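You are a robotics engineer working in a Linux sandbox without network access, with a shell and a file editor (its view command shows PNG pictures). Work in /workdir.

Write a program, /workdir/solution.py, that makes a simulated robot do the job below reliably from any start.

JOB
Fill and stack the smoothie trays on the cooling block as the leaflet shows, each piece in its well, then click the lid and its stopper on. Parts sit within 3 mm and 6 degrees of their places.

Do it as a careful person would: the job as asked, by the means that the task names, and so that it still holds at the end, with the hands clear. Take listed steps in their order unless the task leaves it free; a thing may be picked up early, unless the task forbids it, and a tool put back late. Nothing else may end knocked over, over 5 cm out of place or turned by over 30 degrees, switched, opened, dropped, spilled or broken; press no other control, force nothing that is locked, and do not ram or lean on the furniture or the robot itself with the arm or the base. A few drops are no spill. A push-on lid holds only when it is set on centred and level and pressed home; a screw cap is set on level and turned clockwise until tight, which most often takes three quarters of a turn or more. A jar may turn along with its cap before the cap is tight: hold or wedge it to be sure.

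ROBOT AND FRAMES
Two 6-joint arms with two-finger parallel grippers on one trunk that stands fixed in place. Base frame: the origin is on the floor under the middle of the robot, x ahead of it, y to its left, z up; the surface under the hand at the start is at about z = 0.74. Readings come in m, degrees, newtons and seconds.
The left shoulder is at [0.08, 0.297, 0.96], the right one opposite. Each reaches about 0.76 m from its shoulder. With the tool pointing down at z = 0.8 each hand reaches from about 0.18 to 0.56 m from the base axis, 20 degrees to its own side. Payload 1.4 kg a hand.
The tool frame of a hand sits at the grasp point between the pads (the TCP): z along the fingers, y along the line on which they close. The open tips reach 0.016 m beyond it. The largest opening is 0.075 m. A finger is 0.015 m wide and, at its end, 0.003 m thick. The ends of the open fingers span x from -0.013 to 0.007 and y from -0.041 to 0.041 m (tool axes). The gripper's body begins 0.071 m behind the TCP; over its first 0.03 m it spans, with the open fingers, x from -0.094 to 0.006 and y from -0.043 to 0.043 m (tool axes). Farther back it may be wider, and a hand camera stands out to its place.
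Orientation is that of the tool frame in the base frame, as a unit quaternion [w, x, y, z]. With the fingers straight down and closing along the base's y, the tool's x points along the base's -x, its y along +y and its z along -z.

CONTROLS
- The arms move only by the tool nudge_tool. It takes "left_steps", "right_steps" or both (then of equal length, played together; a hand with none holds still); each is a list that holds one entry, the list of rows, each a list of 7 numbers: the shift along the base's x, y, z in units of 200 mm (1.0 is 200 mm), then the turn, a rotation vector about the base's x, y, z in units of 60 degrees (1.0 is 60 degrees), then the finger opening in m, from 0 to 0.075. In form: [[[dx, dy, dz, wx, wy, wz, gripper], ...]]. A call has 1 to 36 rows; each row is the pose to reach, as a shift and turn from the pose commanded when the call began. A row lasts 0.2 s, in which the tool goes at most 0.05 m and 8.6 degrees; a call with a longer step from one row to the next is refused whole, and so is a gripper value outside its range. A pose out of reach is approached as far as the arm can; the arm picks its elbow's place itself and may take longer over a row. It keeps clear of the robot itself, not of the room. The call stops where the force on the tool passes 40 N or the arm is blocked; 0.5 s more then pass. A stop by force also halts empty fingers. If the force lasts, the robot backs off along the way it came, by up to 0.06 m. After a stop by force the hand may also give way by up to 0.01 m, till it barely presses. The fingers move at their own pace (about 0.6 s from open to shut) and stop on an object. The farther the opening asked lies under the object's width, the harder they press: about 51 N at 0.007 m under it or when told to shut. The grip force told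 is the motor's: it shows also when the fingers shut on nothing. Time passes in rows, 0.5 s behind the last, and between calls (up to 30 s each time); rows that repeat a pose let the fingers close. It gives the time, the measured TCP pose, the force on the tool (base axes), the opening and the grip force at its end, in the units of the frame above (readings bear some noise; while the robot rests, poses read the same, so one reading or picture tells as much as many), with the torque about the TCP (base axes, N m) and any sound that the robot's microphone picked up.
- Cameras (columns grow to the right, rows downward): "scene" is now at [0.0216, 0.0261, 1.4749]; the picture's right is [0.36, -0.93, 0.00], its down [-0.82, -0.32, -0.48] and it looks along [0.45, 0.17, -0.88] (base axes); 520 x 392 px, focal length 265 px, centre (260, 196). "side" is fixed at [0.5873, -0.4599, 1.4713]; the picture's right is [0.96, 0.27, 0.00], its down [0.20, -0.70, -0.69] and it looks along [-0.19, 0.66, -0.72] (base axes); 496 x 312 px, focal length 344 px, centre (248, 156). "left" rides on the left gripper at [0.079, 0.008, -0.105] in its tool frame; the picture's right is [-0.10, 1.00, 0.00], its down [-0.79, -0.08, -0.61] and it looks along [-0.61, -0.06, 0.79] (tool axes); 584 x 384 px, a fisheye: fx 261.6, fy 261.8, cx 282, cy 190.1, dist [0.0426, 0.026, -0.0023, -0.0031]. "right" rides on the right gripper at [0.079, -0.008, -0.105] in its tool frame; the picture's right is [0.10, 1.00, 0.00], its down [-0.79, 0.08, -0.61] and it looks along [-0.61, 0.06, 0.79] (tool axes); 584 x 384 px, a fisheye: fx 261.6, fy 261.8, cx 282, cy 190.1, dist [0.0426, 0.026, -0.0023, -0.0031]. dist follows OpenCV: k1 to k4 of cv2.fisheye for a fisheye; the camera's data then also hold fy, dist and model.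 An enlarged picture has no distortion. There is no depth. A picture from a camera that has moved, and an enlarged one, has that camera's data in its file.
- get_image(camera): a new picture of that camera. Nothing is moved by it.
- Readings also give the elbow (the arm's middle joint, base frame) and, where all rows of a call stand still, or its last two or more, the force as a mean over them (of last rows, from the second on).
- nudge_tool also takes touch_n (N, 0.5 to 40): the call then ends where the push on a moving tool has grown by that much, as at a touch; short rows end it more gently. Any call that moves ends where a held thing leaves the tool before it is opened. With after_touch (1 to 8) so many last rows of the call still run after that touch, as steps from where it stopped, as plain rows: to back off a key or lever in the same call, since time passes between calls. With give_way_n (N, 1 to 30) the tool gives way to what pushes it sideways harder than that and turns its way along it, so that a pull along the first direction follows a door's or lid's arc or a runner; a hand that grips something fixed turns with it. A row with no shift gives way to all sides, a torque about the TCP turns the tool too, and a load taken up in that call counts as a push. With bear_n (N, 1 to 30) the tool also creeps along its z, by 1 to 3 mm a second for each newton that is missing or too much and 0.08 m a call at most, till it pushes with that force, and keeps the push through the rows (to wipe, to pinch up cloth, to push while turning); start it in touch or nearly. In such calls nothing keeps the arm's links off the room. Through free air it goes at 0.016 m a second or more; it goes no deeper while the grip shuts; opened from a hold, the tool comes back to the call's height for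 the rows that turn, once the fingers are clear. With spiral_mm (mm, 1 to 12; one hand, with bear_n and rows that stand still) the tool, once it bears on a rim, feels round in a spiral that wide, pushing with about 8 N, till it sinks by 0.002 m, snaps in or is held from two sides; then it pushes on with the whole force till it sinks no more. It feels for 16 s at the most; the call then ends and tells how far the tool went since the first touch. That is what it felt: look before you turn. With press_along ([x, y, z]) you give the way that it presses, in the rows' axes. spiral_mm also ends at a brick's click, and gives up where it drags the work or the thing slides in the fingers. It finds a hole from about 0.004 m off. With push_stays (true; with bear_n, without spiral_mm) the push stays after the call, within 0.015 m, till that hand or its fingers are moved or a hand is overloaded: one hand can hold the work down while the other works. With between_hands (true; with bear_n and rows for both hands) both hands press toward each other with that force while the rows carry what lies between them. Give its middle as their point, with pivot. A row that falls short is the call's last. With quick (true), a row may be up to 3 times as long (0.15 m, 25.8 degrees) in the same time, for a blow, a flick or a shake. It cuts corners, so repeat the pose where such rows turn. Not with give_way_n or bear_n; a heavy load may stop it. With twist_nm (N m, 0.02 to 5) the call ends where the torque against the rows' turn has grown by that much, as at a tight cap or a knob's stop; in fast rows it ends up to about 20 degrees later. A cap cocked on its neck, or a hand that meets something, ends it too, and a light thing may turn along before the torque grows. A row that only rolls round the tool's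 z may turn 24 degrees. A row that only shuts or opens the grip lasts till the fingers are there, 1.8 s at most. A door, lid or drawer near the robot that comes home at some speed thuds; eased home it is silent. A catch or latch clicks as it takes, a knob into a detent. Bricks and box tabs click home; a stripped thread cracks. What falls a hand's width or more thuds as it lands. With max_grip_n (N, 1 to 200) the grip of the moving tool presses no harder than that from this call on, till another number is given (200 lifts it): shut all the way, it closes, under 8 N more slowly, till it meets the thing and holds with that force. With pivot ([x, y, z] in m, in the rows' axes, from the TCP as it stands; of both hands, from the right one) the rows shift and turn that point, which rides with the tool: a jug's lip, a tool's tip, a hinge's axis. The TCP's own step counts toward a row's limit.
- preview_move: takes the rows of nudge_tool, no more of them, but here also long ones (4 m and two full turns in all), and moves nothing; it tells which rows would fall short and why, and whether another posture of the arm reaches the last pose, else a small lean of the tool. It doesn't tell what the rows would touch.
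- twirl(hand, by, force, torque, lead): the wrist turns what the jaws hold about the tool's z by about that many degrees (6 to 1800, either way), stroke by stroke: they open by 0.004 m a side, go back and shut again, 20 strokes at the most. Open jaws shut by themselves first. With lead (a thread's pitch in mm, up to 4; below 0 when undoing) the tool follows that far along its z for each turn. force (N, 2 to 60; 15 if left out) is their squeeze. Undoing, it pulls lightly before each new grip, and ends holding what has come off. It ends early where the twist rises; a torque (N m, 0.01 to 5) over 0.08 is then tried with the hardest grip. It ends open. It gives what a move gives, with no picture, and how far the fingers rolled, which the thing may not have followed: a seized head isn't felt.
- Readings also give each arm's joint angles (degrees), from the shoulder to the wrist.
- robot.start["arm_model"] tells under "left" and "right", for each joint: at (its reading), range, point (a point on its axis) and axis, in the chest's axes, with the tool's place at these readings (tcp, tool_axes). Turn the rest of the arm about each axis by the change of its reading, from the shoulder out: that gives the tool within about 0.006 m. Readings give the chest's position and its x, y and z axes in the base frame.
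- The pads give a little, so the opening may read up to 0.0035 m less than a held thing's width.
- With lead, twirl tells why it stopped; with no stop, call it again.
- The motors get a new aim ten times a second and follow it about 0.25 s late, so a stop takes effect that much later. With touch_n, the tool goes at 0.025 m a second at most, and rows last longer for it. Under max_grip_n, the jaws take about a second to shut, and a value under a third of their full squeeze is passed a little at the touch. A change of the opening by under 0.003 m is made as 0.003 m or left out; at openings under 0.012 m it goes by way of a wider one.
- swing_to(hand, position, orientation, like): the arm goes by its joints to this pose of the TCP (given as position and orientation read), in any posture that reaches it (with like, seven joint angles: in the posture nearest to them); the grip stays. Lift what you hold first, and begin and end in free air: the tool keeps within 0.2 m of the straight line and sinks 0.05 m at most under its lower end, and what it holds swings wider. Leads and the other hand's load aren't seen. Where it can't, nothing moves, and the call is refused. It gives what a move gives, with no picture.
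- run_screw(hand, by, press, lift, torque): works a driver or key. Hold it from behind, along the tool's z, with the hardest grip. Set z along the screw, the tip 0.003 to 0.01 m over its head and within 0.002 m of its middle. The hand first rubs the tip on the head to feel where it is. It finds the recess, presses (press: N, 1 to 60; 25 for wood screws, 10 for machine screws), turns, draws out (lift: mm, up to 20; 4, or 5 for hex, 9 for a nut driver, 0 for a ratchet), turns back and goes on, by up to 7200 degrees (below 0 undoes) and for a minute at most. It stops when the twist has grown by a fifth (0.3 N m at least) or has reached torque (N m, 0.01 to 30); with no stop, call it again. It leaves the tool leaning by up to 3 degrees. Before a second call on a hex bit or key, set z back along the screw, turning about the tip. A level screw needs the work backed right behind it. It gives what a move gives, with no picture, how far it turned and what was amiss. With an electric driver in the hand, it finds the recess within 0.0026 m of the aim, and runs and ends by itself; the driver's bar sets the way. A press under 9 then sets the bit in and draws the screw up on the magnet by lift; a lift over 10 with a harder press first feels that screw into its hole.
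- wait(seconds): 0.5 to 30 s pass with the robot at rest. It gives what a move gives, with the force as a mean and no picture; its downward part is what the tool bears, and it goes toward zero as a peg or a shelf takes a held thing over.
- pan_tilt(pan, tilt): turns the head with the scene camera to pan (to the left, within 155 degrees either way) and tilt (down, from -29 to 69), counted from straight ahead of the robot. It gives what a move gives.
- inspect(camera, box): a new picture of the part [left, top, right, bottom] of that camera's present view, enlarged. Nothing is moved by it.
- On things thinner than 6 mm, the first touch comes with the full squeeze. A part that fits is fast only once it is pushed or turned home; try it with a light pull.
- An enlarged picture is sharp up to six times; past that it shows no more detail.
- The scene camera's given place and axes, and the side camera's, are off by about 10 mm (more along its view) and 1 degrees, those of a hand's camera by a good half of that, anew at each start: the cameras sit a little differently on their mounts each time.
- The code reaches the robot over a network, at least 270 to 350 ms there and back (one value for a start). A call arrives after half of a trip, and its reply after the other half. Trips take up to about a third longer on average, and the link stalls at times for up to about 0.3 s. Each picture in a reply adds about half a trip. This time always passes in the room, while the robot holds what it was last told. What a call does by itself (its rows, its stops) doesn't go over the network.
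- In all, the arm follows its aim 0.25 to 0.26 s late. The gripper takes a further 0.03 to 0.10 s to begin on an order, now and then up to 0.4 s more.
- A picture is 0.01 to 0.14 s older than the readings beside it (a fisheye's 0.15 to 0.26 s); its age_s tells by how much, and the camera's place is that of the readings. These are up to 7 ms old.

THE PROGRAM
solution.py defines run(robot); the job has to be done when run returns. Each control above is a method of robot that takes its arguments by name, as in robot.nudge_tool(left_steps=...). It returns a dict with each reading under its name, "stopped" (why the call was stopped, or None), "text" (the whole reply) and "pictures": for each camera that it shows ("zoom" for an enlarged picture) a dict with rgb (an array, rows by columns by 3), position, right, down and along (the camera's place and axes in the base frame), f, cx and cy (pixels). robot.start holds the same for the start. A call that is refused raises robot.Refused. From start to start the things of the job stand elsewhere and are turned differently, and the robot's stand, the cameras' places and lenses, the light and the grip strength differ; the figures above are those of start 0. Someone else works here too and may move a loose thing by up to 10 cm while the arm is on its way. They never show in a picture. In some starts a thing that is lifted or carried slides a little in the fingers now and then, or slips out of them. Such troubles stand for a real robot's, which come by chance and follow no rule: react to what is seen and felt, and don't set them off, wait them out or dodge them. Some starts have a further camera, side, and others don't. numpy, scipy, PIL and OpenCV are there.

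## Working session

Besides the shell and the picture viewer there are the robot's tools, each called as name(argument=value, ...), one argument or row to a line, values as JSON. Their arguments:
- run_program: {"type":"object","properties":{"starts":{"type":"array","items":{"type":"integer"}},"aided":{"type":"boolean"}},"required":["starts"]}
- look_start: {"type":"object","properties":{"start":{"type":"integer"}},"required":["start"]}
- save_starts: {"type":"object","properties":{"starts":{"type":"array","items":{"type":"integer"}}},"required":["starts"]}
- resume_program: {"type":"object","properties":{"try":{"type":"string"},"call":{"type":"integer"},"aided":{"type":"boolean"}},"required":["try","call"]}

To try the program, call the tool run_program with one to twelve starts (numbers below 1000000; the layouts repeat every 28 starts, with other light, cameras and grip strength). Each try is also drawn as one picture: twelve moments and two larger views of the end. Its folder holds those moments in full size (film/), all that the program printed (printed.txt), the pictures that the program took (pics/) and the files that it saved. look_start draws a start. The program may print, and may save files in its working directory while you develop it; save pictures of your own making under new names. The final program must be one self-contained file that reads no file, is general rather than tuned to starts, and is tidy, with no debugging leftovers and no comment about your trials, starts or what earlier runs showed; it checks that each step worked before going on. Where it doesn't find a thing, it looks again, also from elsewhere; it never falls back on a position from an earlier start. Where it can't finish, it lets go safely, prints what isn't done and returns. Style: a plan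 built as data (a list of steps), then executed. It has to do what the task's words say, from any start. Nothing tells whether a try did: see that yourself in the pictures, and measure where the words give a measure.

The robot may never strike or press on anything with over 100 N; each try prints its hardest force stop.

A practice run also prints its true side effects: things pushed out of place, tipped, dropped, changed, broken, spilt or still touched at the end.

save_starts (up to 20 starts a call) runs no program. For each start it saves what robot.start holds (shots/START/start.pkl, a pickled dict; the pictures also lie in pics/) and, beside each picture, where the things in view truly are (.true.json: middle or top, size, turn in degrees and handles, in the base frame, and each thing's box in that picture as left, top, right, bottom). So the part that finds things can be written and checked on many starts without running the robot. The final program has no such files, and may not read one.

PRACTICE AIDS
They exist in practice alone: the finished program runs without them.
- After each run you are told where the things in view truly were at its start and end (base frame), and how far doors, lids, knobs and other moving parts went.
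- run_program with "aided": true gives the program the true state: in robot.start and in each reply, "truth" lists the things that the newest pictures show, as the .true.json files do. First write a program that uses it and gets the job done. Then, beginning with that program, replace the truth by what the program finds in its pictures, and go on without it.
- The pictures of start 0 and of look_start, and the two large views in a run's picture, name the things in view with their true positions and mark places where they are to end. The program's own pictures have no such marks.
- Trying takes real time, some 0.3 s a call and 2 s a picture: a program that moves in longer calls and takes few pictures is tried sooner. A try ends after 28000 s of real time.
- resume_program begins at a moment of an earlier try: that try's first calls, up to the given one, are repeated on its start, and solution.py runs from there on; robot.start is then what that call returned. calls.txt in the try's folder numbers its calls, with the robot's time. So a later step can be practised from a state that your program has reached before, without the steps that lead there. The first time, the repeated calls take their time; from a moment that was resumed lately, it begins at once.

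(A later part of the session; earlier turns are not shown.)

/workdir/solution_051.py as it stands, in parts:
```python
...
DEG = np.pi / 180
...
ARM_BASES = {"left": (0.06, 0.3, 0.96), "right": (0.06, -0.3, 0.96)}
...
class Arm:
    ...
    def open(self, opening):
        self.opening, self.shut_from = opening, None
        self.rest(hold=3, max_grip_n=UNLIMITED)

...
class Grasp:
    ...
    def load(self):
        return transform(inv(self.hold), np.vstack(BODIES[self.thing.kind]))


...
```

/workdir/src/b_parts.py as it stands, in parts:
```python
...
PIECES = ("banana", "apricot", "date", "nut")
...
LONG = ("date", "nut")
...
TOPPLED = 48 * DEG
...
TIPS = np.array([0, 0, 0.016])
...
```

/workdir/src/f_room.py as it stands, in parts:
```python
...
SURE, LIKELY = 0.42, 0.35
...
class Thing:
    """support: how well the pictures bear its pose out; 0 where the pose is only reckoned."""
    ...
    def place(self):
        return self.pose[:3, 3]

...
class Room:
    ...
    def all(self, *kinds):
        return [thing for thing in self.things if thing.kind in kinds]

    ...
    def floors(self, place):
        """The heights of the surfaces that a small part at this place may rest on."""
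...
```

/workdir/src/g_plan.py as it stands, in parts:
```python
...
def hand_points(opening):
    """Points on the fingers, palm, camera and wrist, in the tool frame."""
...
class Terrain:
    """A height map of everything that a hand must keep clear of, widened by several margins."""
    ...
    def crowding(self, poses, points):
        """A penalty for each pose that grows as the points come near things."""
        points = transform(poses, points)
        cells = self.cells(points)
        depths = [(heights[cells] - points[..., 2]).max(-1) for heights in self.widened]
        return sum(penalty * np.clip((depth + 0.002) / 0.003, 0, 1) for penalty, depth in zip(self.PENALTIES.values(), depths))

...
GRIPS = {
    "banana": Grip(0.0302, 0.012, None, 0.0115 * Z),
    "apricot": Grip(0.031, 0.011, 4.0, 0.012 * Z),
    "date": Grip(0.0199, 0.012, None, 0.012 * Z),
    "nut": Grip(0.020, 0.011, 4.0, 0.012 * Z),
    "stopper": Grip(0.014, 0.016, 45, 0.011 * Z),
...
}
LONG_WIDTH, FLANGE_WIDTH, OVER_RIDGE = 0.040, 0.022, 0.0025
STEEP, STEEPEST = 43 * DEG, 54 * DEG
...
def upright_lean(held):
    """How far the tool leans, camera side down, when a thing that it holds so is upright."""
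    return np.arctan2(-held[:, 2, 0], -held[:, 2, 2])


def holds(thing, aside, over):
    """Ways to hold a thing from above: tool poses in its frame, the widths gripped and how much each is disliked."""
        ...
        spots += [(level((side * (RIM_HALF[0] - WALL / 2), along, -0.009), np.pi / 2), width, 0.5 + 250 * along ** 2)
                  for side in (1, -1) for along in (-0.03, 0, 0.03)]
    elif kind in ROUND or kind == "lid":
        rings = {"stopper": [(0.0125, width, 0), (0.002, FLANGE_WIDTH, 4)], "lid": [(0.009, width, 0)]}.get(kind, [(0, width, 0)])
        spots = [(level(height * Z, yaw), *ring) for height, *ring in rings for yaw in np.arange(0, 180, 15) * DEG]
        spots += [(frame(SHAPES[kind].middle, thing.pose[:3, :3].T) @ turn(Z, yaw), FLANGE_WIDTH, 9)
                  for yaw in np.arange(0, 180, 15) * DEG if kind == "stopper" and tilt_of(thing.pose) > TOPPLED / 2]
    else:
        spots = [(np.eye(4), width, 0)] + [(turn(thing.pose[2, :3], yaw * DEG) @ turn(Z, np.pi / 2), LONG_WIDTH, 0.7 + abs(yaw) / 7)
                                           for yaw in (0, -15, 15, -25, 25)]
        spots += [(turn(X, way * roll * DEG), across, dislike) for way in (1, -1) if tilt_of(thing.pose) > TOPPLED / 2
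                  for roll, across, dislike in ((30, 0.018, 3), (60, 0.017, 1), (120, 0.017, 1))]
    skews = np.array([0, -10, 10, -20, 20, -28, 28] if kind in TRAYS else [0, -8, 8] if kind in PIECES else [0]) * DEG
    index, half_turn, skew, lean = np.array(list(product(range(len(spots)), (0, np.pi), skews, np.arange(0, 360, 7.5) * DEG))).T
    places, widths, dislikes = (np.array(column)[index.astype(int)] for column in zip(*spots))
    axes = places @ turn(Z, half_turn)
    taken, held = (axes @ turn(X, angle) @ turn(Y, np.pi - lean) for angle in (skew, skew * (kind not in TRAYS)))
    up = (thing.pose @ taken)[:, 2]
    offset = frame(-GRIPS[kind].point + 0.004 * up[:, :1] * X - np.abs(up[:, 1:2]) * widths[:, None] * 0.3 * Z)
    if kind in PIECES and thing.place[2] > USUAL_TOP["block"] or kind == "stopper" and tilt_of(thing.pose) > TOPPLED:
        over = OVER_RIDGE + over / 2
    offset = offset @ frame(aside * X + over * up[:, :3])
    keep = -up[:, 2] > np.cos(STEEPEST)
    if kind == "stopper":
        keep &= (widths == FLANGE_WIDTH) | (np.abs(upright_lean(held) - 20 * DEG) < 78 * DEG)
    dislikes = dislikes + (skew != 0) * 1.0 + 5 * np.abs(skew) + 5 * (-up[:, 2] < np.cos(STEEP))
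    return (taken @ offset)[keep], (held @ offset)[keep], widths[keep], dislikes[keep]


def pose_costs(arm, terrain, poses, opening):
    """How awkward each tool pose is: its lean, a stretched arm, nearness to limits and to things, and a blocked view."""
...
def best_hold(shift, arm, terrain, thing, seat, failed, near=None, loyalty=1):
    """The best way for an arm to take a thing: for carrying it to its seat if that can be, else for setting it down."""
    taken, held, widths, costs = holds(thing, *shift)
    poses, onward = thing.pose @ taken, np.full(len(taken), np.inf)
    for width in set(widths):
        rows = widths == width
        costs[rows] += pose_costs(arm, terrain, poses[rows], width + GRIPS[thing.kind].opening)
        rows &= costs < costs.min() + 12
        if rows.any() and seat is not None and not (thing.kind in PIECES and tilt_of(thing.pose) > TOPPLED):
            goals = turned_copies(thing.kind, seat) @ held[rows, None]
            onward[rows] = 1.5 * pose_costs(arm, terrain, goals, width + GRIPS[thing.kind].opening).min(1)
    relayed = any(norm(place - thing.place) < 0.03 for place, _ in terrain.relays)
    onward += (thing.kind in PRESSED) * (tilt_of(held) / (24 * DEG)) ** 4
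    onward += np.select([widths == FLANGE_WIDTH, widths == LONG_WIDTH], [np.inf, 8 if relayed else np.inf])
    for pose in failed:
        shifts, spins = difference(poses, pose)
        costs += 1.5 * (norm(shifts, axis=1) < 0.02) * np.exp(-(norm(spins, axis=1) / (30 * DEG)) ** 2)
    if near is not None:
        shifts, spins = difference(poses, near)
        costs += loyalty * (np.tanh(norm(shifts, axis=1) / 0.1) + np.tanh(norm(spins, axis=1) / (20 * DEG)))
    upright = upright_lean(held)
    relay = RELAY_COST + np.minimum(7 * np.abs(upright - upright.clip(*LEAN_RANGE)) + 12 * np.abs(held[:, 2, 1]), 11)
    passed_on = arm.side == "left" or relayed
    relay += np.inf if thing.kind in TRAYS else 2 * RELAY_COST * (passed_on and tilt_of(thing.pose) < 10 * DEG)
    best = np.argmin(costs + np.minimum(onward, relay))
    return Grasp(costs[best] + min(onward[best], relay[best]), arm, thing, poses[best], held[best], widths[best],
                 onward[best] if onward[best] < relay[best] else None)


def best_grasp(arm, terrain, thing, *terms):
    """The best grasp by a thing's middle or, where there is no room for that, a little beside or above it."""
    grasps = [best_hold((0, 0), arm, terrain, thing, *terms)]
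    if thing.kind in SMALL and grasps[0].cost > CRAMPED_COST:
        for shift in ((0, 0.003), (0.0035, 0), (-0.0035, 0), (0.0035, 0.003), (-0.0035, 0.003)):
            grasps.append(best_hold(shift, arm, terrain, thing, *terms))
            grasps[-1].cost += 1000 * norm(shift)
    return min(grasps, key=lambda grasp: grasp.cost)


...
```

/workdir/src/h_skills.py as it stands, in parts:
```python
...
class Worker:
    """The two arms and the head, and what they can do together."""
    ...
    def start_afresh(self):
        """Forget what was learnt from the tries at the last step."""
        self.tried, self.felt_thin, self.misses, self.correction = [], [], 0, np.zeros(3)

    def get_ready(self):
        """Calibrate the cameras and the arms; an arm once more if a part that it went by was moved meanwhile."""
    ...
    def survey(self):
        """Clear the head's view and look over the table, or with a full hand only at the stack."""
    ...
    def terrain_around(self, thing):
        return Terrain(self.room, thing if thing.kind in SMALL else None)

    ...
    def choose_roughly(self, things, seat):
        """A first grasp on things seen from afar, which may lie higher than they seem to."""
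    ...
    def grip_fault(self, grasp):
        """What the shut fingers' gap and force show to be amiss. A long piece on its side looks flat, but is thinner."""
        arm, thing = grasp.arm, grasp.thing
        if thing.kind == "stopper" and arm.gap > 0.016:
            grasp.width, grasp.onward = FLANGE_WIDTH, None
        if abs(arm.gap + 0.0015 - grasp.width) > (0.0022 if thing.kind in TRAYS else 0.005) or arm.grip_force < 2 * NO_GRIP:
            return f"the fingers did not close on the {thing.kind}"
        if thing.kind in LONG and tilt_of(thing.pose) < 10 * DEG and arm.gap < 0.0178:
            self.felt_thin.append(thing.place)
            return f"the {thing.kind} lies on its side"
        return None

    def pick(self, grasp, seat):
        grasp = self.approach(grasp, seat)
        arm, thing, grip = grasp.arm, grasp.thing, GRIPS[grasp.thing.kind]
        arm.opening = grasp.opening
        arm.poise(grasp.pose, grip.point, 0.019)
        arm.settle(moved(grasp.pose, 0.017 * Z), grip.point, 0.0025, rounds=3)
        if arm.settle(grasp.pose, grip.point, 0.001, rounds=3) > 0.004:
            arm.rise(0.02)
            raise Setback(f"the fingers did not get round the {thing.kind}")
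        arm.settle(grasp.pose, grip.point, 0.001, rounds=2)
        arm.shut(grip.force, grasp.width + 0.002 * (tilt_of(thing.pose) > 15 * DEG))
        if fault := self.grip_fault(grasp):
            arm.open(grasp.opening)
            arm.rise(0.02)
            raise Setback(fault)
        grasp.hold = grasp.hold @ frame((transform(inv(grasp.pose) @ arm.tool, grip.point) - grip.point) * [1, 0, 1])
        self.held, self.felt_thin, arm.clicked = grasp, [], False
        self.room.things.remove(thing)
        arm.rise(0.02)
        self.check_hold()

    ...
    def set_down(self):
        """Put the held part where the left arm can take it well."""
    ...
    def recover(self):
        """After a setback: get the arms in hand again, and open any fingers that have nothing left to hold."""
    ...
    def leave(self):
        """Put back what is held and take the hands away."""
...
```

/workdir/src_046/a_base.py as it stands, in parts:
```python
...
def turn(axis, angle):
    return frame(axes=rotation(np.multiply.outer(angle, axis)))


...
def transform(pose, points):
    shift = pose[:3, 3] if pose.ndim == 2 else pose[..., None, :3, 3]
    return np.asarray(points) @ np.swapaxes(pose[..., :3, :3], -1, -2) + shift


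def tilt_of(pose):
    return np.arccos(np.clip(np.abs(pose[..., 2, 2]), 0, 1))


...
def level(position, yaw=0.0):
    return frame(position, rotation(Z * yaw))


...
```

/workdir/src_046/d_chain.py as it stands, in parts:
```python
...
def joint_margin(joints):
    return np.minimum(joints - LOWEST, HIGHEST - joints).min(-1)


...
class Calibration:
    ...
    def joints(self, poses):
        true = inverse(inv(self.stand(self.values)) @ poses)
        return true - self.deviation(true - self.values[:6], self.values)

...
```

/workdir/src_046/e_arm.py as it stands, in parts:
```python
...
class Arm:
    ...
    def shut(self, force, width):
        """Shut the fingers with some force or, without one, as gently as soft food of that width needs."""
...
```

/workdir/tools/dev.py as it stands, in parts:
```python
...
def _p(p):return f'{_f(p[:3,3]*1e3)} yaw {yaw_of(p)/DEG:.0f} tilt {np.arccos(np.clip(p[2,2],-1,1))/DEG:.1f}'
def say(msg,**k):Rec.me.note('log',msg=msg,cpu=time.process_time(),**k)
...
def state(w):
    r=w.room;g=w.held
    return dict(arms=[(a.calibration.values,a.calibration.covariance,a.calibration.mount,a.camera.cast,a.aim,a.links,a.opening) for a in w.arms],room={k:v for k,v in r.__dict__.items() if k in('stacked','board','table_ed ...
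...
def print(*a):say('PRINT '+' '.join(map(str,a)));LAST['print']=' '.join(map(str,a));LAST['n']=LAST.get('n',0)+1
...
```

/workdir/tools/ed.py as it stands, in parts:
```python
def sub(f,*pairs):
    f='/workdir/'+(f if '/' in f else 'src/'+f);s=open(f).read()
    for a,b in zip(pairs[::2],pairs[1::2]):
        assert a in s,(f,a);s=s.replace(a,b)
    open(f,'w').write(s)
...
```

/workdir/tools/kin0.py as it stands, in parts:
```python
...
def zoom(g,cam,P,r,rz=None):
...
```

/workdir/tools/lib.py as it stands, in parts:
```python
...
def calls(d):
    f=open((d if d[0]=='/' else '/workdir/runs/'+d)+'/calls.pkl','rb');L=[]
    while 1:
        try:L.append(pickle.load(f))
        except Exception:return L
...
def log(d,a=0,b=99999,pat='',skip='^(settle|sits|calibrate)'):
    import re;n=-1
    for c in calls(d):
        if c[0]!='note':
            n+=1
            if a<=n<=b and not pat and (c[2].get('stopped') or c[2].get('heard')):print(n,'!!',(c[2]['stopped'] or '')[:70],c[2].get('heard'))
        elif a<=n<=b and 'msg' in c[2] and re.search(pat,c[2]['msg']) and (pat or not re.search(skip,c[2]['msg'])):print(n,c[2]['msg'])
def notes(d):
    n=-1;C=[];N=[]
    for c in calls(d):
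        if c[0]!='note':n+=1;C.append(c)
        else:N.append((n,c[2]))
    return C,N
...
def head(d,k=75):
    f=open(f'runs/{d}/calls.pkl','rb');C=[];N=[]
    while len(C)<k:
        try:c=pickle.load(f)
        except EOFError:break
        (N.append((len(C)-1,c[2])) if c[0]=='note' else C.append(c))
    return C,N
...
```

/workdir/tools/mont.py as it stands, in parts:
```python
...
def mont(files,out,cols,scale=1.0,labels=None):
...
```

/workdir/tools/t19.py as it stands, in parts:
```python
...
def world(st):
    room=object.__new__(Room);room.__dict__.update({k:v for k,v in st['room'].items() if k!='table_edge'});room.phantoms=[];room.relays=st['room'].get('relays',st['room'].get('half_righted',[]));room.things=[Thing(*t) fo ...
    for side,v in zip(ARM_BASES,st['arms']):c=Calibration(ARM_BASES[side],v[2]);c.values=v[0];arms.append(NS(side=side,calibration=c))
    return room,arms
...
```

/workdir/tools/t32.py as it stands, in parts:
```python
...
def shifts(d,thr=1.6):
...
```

```bash
cd /workdir
cat > tools/t40.py <<'E'
from t19 import *
def all_starts():
    S={}
    for f in glob.glob('runs/*/calls.pkl'):
        s=int(f.split('start')[1].split('/')[0])
        if s in S or 'resum' in f:continue
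        c=pickle.load(open(f,'rb'))
        if c[2].get('truth') and c[2].get('time_s')==0:S[s]=c[2]['truth']
    for f in glob.glob('shots/*/pics/*scene.true.json'):
        j=json.load(open(f));S[int(f.split('/')[1])]=j if isinstance(j,list) else j.get('things',j)
    return S
def far(S,lim=.575):
    R=[]
    for s,T in S.items():
        for t in T:
            if t['size'][0]<.05:
                c=np.array(t.get('centre') or t.get('middle'));d,b=min((norm((c-b)[:2]),b) for b in ARM_BASES.values());az=np.arctan2(c[1]-b[1],c[0]-b[0])/DEG
                if d>lim:R.append((round(float(d),3),s,s%28,t['name'].split()[-1],c.tolist(),int((t['yaw']-az+90)%180-90),t.get('tilt')))
    return sorted(R)[::-1]
if __name__=='__main__':
    S=all_starts();print(len(S))
    for r in far(S):print(*r)
    B={}
    for s,T in S.items():
        B.setdefault(s%28,[]).append(np.median([t['centre'][0] for t in T if 'banana' in t['name']]))
    print({k:round(float(np.median(v)),2) for k,v in sorted(B.items())})
E
tools/r tools/t40.py; ls runs/051_start431/pics | tail -4
```

```text
106
0.643 999331 11 nut [0.698, -0.223, 0.758] 55 0
0.643 700123 11 nut [0.698, -0.223, 0.758] 55 0
0.643 10007 11 nut [0.698, -0.223, 0.758] 55 0
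0.643 403 11 nut [0.698, -0.223, 0.758] 55 0
0.643 151 11 nut [0.698, -0.223, 0.758] 55 0
0.643 11 11 nut [0.698, -0.223, 0.758] 55 0
0.596 119 7 date [0.641, -0.165, 0.758] 88 0
0.596 7 7 date [0.641, -0.165, 0.758] 88 0
0.585 421 1 nut [0.618, -0.125, 0.754] -66 36
0.585 309 1 nut [0.618, -0.125, 0.754] -66 36
0.585 85 1 nut [0.618, -0.125, 0.754] -66 36
0.585 57 1 nut [0.618, -0.125, 0.754] -66 36
0.585 29 1 nut [0.618, -0.125, 0.754] -66 36
0.585 1 1 nut [0.618, -0.125, 0.754] -66 36
{0: 0.38, 1: 0.36, 2: 0.43, 3: 0.35, 4: 0.43, 5: 0.43, 6: 0.33, 7: 0.43, 8: 0.33, 9: 0.41, 10: 0.33, 11: 0.48, 12: 0.3, 13: 0.43, 14: 0.43, 15: 0.36, 16: 0.33, 17: 0.33, 18: 0.38, 19: 0.41, 20: 0.33, 21: 0.36, 22: 0.33, 23: 0.33, 24: 0.38, 25: 0.38, 26: 0.33, 27: 0.42}
711_zoom.json
711_zoom.png
712_zoom.json
712_zoom.png
```

```bash
cd /workdir; tools/r <<'E'
from t19 import *
for d in sorted(glob.glob('runs/*start403')+glob.glob('runs/*start151')):
    print(d);log(d[5:],0,9999,'approach right nut|PRINT nut')
d='runs/051_start431/pics/'
L=[]
for f in sorted(glob.glob(d+'*zoom.json')):
    j=json.load(open(f));p=np.array(j['position'])
    if p[2]<1.1 and p[0]>.55 and p[1]<-.12:L.append((f.split('/')[-1][:3],p.round(3)))
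print(L)
mont([cv2.imread(d+n+'_zoom.png') for n,p in L[:8]],'v/a.png',4,.55,[n for n,p in L[:8]])
E
```

```text
runs/039_start151
312 approach right nut at [423.4 -189.4 757.7] yaw 101 tilt 0.0 cost 5.6 w 0.02 lean 0 direct False
369 approach right nut at [691.4 -225.4 756.5] yaw 61 tilt 0.1 cost 21.4 w 0.04 lean 46 direct False
runs/049_start403
359 approach right nut at [437.1 -182.7 757.8] yaw 101 tilt 0.0 cost 5.3 w 0.02 lean 0 on None
405 PRINT nut in the green tray (long 1): the left arm did not get there: harness
438 approach right nut at [707.5 -218.7 757.3] yaw 62 tilt 0.0 cost 21.5 w 0.04 lean 45 on None
450 PRINT nut in the green tray (long 2): the fingers did not close on the nut
465 approach right nut at [706.6 -237.3 748.5] yaw -172 tilt 109.6 cost 31.5 w 0.017 lean 44 on None
500 approach right nut at [431.7 -91.0 758.2] yaw 154 tilt 118.2 cost 14.8 w 0.04 lean 36 on None
568 PRINT nut in the green tray (long 2): the nut can't be put down as it is held
601 PRINT nut in the green tray (long 2): the left arm did not get there: harness
627 PRINT nut in the green tray (long 2): the fingers did not close on the nut
680 PRINT nut in the green tray (long 2): the left arm did not get there: stopped in row 9 (left hand): the held thing left the tool; the commanded pose is now the measured one
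[('061', array([ 0.57, -0.14,  0.93])), ('455', array([ 0.57, -0.23,  0.82])), ('476', array([ 0.58, -0.25,  0.8 ])), ('488', array([ 0.58, -0.25,  0.81])), ('511', array([ 0.59, -0.27,  0.81])), ('523', array([ 0.59, -0.27,  0.81])), ('526', array([ 0.6 , -0.29,  0.81])), ('554', array([ 0.59, -0.28,  0.81])), ('565', array([ 0.59, -0.28,  0.8 ])), ('577', array([ 0.59, -0.28,  0.81])), ('590', array([ 0.59, -0.28,  0.81])), ('602', array([ 0.59, -0.28,  0.8 ])), ('614', array([ 0.59, -0.28,  0.81])), ('626', array([ 0.59, -0.28,  0.81])), ('639', array([ 0.59, -0.28,  0.81])), ('651', array([ 0.59, -0.28,  0.81])), ('667', array([ 0.59, -0.28,  0.81])), ('680', array([ 0.59, -0.28,  0.81])), ('692', array([ 0.59, -0.28,  0.8 ])), ('704', array([ 0.59, -0.28,  0.8 ]))]
```

View /workdir/v/a.png

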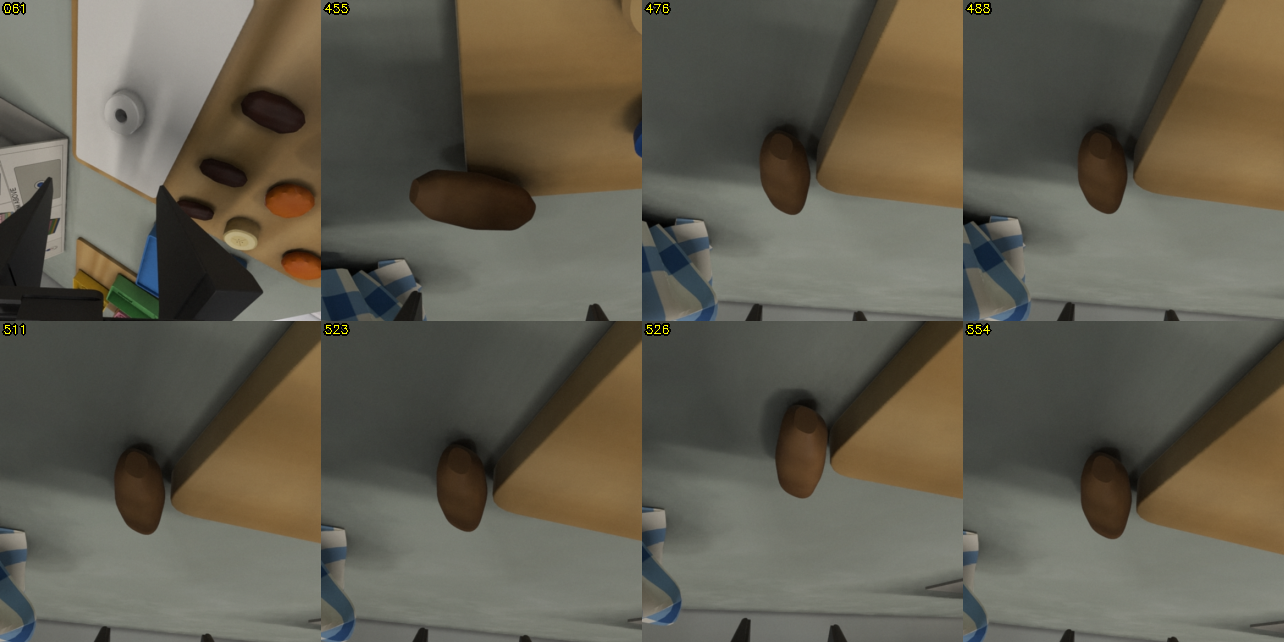

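```bash
cd /workdir; rm -rf runs/051_start4{26,27,28,29,30,32,33,34,36,37}/pics/[0-6]*; cat > tools/t41.py <<'E'
from t19 import *
import re
def picks(d,minc=11):
    C,N=notes(d);M=[(n,k['msg']) for n,k in N if 'msg' in k and re.match('approach|PRINT|shut|===|carried',k['msg'])];out=[]
    for i,(n,m) in enumerate(M):
        g=re.match(r'approach (\w)\w+ (\w+) at \[(.*?)\] yaw (\S+) tilt (\S+) cost (\S+) w (\S+) lean (\S+) \w+ (\S+)(.*)',m)
        if g and g[2] in PIECES:
            rest=[]
            for n2,m2 in M[i+1:]:
                if m2.startswith('==='):break
                rest.append('g'+m2.split()[2] if m2.startswith('shut') else 'carried' if m2.startswith('carr') else 'FAIL '+m2.split(': ')[-1][4:40])
            if float(g[6])>minc or 'FAIL' in ' '.join(rest):out.append(f"{d[9:]}({int(d.split('start')[1])%28}):{n} {g[1]} {g[2]} {[round(float(v)) for v in g[3].split()]} y{g[4]} t{float(g[5]):.0f} c{float(g[6]):.0f} w{float(g[7])*1e3:.0f} l{g[8]} {'relay' if g[9]=='None' else 'on'}{g[10]} "+' '.join(rest))
        elif 'within reach' in m or 'steady' in m:out.append(f"{d[9:]}:{n} {m.split(': ')[-1]}")
    return out
if __name__=='__main__':
    for r in sys.argv[1:]:
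        for d in sorted(glob.glob(f'runs/{r}*')):print(*picks(d[5:])[:14],sep='\n')
E
tools/r tools/t41.py 050 049_start402 | grep -v '^$'; cat tools/x3.py
```

```text
414(22):629 r date [217, -252, 751] y-115 t63 c24 w40 l27 relay g38.6 carried
415(23):605 r date [267, -91, 758] y-94 t0 c6 w40 l7 relay g39.5 FAIL date is not in the hand as it should
415(23):703 r date [270, -92, 748] y-93 t0 c13 w40 l8 relay g39.0 carried
415(23):740 r date [330, 9, 759] y-135 t117 c13 w40 l35 relay g39.3 carried
415(23):846 l banana [270, -190, 753] y109 t28 c4 w30 l26 on g24.4 FAIL fingers did not close on the banana
415(23):893 r banana [267, -192, 756] y92 t101 c17 w30 l11 relay g29.6 carried
416(24):358 l nut [517, 301, 749] y106 t0 c2 w20 l0 on FAIL fingers did not get round the nut
416(24):479 l nut [516, 300, 748] y104 t0 c2 w20 l8 on FAIL fingers did not get round the nut
416(24):730 l date [279, -65, 750] y81 t13 c13 w40 l10 relay g39.8 carried
417(25):613 r date [523, -118, 760] y-148 t114 c16 w40 l9 relay g39.0 carried
417(25):653 l date [411, -4, 760] y-44 t117 c14 w40 l27 relay g39.4 carried
417(25):687 l date [412, 11, 759] y-64 t113 c15 w40 l15 relay g39.0 carried
418(26):399 r nut [581, -239, 749] y-141 t119 c19 w40 l31 relay g39.6 carried
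418(26):429 l nut [354, -16, 758] y-44 t115 c15 w40 l25 relay g39.6 carried
418(26):459 l nut [388, 296, 749] y3 t68 c11 w40 l15 relay g39.6 FAIL nut is not in the hand as it should 
418(26):604 r banana [216, -79, 756] y86 t101 c17 w30 l24 relay g29.4 carried
418(26):857 r banana [217, -196, 756] y91 t101 c17 w30 l24 relay g29.7 carried
418(26):892 l banana [342, -73, 766] y90 t99 c14 w30 l31 relay g29.2 carried
420(0):281 l banana [394, 27, 760] y66 t0 c2 w30 l0 on g29.7 carried FAIL banana did not get down into its wel
420(0):393 l nut [447, 38, 758] y81 t0 c2 w20 l8 on g19.4 FAIL held thing left the tool; the comman
420(0):456 l nut [500, 128, 765] y-68 t108 c15 w40 l11 relay g39.8 carried
420(0):491 l nut [399, 49, 759] y154 t111 c13 w40 l21 relay g39.6 carried
421(1):420 r nut [625, -126, 753] y131 t36 c23 w18 l26 relay FAIL fingers did not get round the nut
421(1):436 r nut [632, -129, 750] y132 t26 c20 w40 l41 relay g0.0 FAIL fingers did not close on the nut
421(1):459 r nut [648, -118, 747] y176 t0 c12 w20 l37 relay g19.6 carried
422(2):690 r date [336, -130, 749] y92 t0 c13 w40 l7 relay g39.4 carried
424(4):120 l date [322, 30, 748] y-166 t0 c6 w20 l22 on FAIL fingers did not get round the date
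425(5):419 l nut [548, 321, 812] y-180 t0 c3 w20 l22 on g28.2 FAIL fingers did not close on the nut
402(10):137 l date [383, -18, 758] y179 t0 c1 w20 l8 on g19.4 FAIL T DROP date at [376.8 176.9 817.7] y FAIL ess
402(10):322 r nut [388, -166, 758] y173 t0 c5 w20 l0 relay g19.4 carried FAIL T DROP nut at [372.6 -15.1 799.0] ya FAIL ess
402:380 no nut is within reach
402:393 no nut is within reach
402:406 no nut is within reach
402:418 no nut is within reach
402:429 no nut is within reach
402:441 no nut is within reach
402:453 no nut is within reach
402:464 no nut is within reach
402:476 no nut is within reach
402:489 no nut is within reach
402:502 no nut is within reach
402:514 no nut is within reach

def experiment(robot):
    w=Worker(robot);left=carry_out(w,[s for s in make_plan() if s.action!='fill']);w.leave();print('left',len(left))
```

```bash
cd /workdir; cp -r src src_051; tools/r <<'E'
from ed import *
sub('g_plan.py',
'LONG_WIDTH, FLANGE_WIDTH, OVER_RIDGE = 0.040, 0.022, 0.0025','LONG_WIDTH, SLANT_WIDTH, FLANGE_WIDTH, OVER_RIDGE = 0.040, 0.0172, 0.022, 0.0025',
'LONG_WIDTH, 0.7 + abs(yaw) / 7)','LONG_WIDTH, 0.7 + abs(yaw) / 3)',
'''        spots += [(turn(X, way * roll * DEG), across, dislike) for way in (1, -1) if tilt_of(thing.pose) > TOPPLED / 2
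                  for roll, across, dislike in ((30, 0.018, 3), (60, 0.017, 1), (120, 0.017, 1))]
''','''        rolls = ((30, 3), (60, 1), (120, 1)) if tilt_of(thing.pose) > TOPPLED / 2 else ((0, 2), (16, 1), (24, 2))
        spots = spots * (over < 0.004) + [(turn(X, way * roll * DEG), SLANT_WIDTH, dislike) for roll, dislike in rolls for way in (1, -1)]
''',
'''np.select([widths == FLANGE_WIDTH, widths == LONG_WIDTH], [np.inf, 8 if relayed else np.inf])''',
'''np.select([widths == GRIPS[thing.kind].width, (widths == LONG_WIDTH) & relayed], [0, 8], np.inf)''',
'''        for shift in ((0, 0.003), (0.0035, 0), (-0.0035, 0), (0.0035, 0.003), (-0.0035, 0.003)):
''','''        shifts = list(product((0, 0.0035, -0.0035), (0, 0.003))) + [(0, 0.006), (0, 0.0085)] * (thing.kind in LONG)
        for shift in shifts[1:]:
''')
sub('h_skills.py',
'''if thing.kind in LONG and tilt_of(thing.pose) < 10 * DEG and arm.gap < 0.0178:''','''if thing.kind in LONG and tilt_of(thing.pose) < 10 * DEG and arm.gap < 0.0178 < grasp.width:''',
'''arm.shut(grip.force, grasp.width + 0.002 * (tilt_of(thing.pose) > 15 * DEG))''','''arm.shut(grip.force, max(grasp.width + 0.002 * (tilt_of(thing.pose) > 15 * DEG), grip.width))''')
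E
cat > tools/t42.py <<'E'
from t19 import *
CASES=[('049_start403','nut',(.698,-.223,.758),62),('049_start403','nut',(.710,-.228,.748),26),('049_start402','nut',(.225,-.125,.748),-88),('049_start402','date',(.225,-.125,.748),-90),('050_start415','date',(.275,-.089,.748),-93),('050_start416','date',(.273,-.074,.748),-99),('050_start422','date',(.325,-.136,.748),-89),('050_start422','date',(.641,-.165,.758),102),('050_start422','date',(.675,-.165,.748),90),('050_start418','nut',(.576,-.237,.748),40)]
for d,kind,p,yaw in CASES:
    C,N=head(d,140);st=[k['state'] for n,k in N if k.get('msg','').startswith('===')][0];room,arms=world(st)
    tb=[t for t in C[-1][2].get('truth') or C[0][2]['truth'] if 'banana' in t['name'] and t['tilt']==0]
    off=np.median([min((b.place-t['centre'] for b in room.all('banana')),key=norm) for t in tb],0)*[1,1,0]
    th=Thing(kind,level(p+off,yaw*DEG));room.things=[t for t in room.things if norm(t.place-th.place)>.025]+[th];T=Terrain(room,th);t=time.time()
    g=min((best_grasp(a,T,th,None,[]) for a in arms),key=lambda g:g.cost)
    print(d[9:],kind,p,yaw,'->',g.arm.side,f'c{g.cost:.1f} w{g.width*1e3:.0f} lean {tilt_of(g.pose)/DEG:.0f} skew {np.arcsin(g.hold[2,1])/DEG:.0f} obl {np.arcsin(g.hold[1,1])/DEG:.0f} tips',transform(g.hold,TIPS)*1e3,f'{time.time()-t:.1f}s')
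E
tools/r tools/t42.py
```

```text
403 nut (0.698, -0.223, 0.758) 62 -> right c24.8 w17 lean 43 skew -32 obl 58 tips [ 2.1  -0.13  5.79] 0.1s
403 nut (0.71, -0.228, 0.748) 26 -> right c29.7 w17 lean 52 skew 0 obl 90 tips [5.11 0.   8.58] 0.1s
402 nut (0.225, -0.125, 0.748) -88 -> right c20.9 w40 lean 24 skew -8 obl -15 tips [ 1.46 -5.33  2.77] 0.2s
402 date (0.225, -0.125, 0.748) -90 -> right c20.4 w17 lean 0 skew 0 obl -90 tips [-0.   0.   4.5] 0.2s
415 date (0.275, -0.089, 0.748) -93 -> right c12.6 w17 lean 16 skew -16 obl -74 tips [-0.    0.71  0.52] 0.2s
416 date (0.273, -0.074, 0.748) -99 -> right c12.6 w17 lean 16 skew -16 obl -74 tips [-0.    0.71  0.52] 0.2s
422 date (0.325, -0.136, 0.748) -89 -> right c12.6 w17 lean 16 skew -16 obl -74 tips [-0.    0.71  0.52] 0.2s
422 date (0.641, -0.165, 0.758) 102 -> right c7.9 w40 lean 38 skew 0 obl -0 tips [-0.   -4.37 -1.69] 0.1s
422 date (0.675, -0.165, 0.748) 90 -> right c9.1 w40 lean 38 skew 0 obl -0 tips [-0.   -4.37 -1.69] 0.1s
418 nut (0.576, -0.237, 0.748) 40 -> right c6.6 w20 lean 30 skew 0 obl 90 tips [ 3.73  0.   -2.46] 0.1s
```

```bash
cd /workdir; tools/r <<'E'
from t19 import *
d,kind,p,yaw='049_start403','nut',(.698,-.223,.758),62
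C,N=head(d,140);st=[k['state'] for n,k in N if k.get('msg','').startswith('===')][0];room,arms=world(st)
th=Thing(kind,level((.7075,-.2187,.7578),62*DEG));room.things=[t for t in room.things if norm(t.place-th.place)>.025]+[th];T=Terrain(room,th);a=arms[1]
print(transform(inv(room.board),th.place)*1e3)
for over in (0,.003,.006):
    taken,held,w,c=holds(th,0,over);P=th.pose@taken;J=a.calibration.joints(P);m=joint_margin(J);R=[]
    for i in np.where(m>-.9*DEG)[0]:
        H=hand_points(w[i]+.011);R.append((c[i]+pose_costs(a,T,P[i:i+1],w[i]+.011)[0],c[i],T.crowding(P[i:i+1],H)[0],w[i]*1e3,tilt_of(P[i])/DEG,np.arcsin(held[i,2,1])/DEG,np.arcsin(held[i,1,1].clip(-1,1))/DEG,transform(P[i],H)[:,2].min()*1e3-750,*J[i,1:]/DEG))
    R=np.array(sorted(R));print(over,'cost dis crowd w lean skew obl low joints');print(R[R[:,3]<30][:4].round(1));print(R[R[:,3]>30][:2].round(1))
E
```

```text
[-153.5  143.7    7.8]
0 cost dis crowd w lean skew obl low joints
[[  inf   3.7  33.6  17.2  38.4 -32.   58.   -3.6  77.5  37.3  31.1   1.  -57.6]
 [  inf   3.7  33.6  17.2  42.7 -32.   58.   -3.9  71.8  50.6  19.7   8.9 -58.9]
 [  inf   3.7  33.6  17.2  42.7  32.  -58.   -9.4  70.9  61.6  10.8  14.2 114.9]
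 [  inf   7.   33.6  17.2  43.6 -24.   66.   -2.5  75.5  41.6  27.7  21.  -57.5]]
[[17.2 12.4  0.  40.  45.6  8.  14.9 -0.  74.6 44.1 20.8 -8.2 21.3]
 [20.1 14.   0.  40.  45.   0.  25.   2.7 76.7 39.5 23.6 -7.   9. ]]
0.003 cost dis crowd w lean skew obl low joints
[[ 28.    7.   16.6  17.2  49.8 -24.   66.    0.5  72.4  50.3  18.5  28.9 -57.6]
 [ 28.7   7.7  16.6  17.2  49.8 -24.   66.    0.5  72.4  50.3  18.5  28.9 -57.6]
 [ 29.4   7.   17.1  17.2  43.6 -24.   66.    0.5  75.2  41.5  28.   21.1 -57.5]
 [ 30.1   7.7  17.1  17.2  43.6 -24.   66.    0.5  75.2  41.5  28.   21.1 -57.5]]
[[ 16.4  12.4   0.   40.   52.9   8.   14.9   2.   68.7  60.2   3.4 -11.5  20.6]
 [ 17.2  12.4   0.   40.   45.6   8.   14.9   3.   74.2  44.   21.2  -8.2  21.3]]
0.006 cost dis crowd w lean skew obl low joints
[[  7.3   3.7   0.   17.2  42.7 -32.   58.    2.1  71.2  50.6  20.4   8.9 -58.9]
 [ 10.4   3.7   0.   17.2  38.4 -32.   58.    2.4  76.9  37.1  31.9   1.  -57.6]
 [ 11.4   7.    0.   17.2  49.8 -24.   66.    3.5  72.1  50.3  18.8  28.9 -57.6]
 [ 12.1   7.7   0.   17.2  49.8 -24.   66.    3.5  72.1  50.3  18.8  28.9 -57.6]]
[]
```

```bash
cd /workdir; tools/r <<'E'
from ed import *
sub('g_plan.py',
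'''    keep = -up[:, 2] > np.cos(STEEPEST)
''','''    keep = (-up[:, 2] > np.cos(STEEPEST)) & (over + 0.005 * np.abs(up[:, 1]) < 0.009)
''')
E
cat > tools/x11.py <<'E'

FORCE={}
_holds,_bg=holds,best_grasp
def holds(thing,aside,over):
    t,h,w,c=_holds(thing,aside,over)
    if FORCE:
        c=c+np.where((w==SLANT_WIDTH)&(abs(abs(np.arcsin(h[:,2,1]))/DEG-FORCE['skew'])<2),0,50)+.5*np.abs(np.abs(upright_lean(h))/DEG-FORCE['lean'])
    return t,h,w,c
def best_grasp(arm,terrain,thing,*terms):
    return best_hold((0,FORCE['over']),arm,terrain,thing,*terms) if FORCE else _bg(arm,terrain,thing,*terms)
def _g(g):return f'{g.arm.side} {g.thing.kind} at {_p(g.thing.pose)} cost {g.cost:.1f} w {g.width} lean {tilt_of(g.pose)/DEG:.0f} on {g.onward and round(g.onward,1)} sk{np.arcsin(g.hold[2,1])/DEG:.0f} tip{(transform(g.pose,TIPS)-g.thing.place)[2]*1e3:+.0f}'+' F'*bool(FORCE)
def one(w,pickf):
    try:
        w.recover();w.survey()
        if not w.held:
            th=pickf()
            if th is None:return None
            say('=== x',state=state(w));w.pick(w.choose_roughly([th],None),None)
        w.set_down()
    except (Setback,w.robot.Refused) as e:print('x: '+str(e))
    return True
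def experiment(robot):
    w=Worker(robot);w.get_ready()
    def hard():
        L=[(min(best_grasp(a,w.terrain_around(t),t,None,[]).cost-10*(a.side=='left' or any(norm(p-t.place)<.03 for p,_ in w.room.relays)) for a in w.arms)+9*(len(w.room.floors(t.place))>1 and not any(norm(p-t.place)<.03 for p,_ in w.room.relays)),i,t) for i,t in enumerate(w.room.all(*LONG)) if t.support>SURE]
        return max(L)[2] if max(L)[0]>11 else None
    for _ in range(6):
        if not one(w,hard):break
    T=[(.006,0,0),(.0085,0,0),(.003,16,0),(.003,24,22),(.006,32,30),(.0085,0,45)];k=int(abs(robot.start['left_position'][0])*1e4);done=[]
    for i in range(FORCED):
        w.start_afresh();FORCE.update(zip(('over','skew','lean'),T[(i+k)%6]))
        def easy():
            L=[t for t in w.room.all(*LONG) if t.support>SURE and all(norm(p-t.place)>.025 for p in done+[p for p,_ in w.room.relays])] or w.room.all(*LONG)
            done.append(L[0].place.copy());return L[0]
        one(w,easy)
    FORCE.clear();w.leave();w.survey()
FORCED=4
E
tools/r tools/lint.py; tools/r tools/build.py tools/rec.py tools/dev.py tools/x11.py; tools/r tools/t42.py | head -4
```

```text
undefined top self
unused {'SIDE'}
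403 nut (0.698, -0.223, 0.758) 62 -> right c24.8 w17 lean 43 skew -32 obl 58 tips [ 2.1  -0.13  5.79] 0.1s
403 nut (0.71, -0.228, 0.748) 26 -> right c29.7 w17 lean 52 skew 0 obl 90 tips [5.11 0.   8.58] 0.1s
402 nut (0.225, -0.125, 0.748) -88 -> right c20.9 w40 lean 24 skew -8 obl -15 tips [ 1.46 -5.33  2.77] 0.1s
402 date (0.225, -0.125, 0.748) -90 -> right c20.4 w17 lean 0 skew 0 obl -90 tips [-0.   0.   4.5] 0.1s
```

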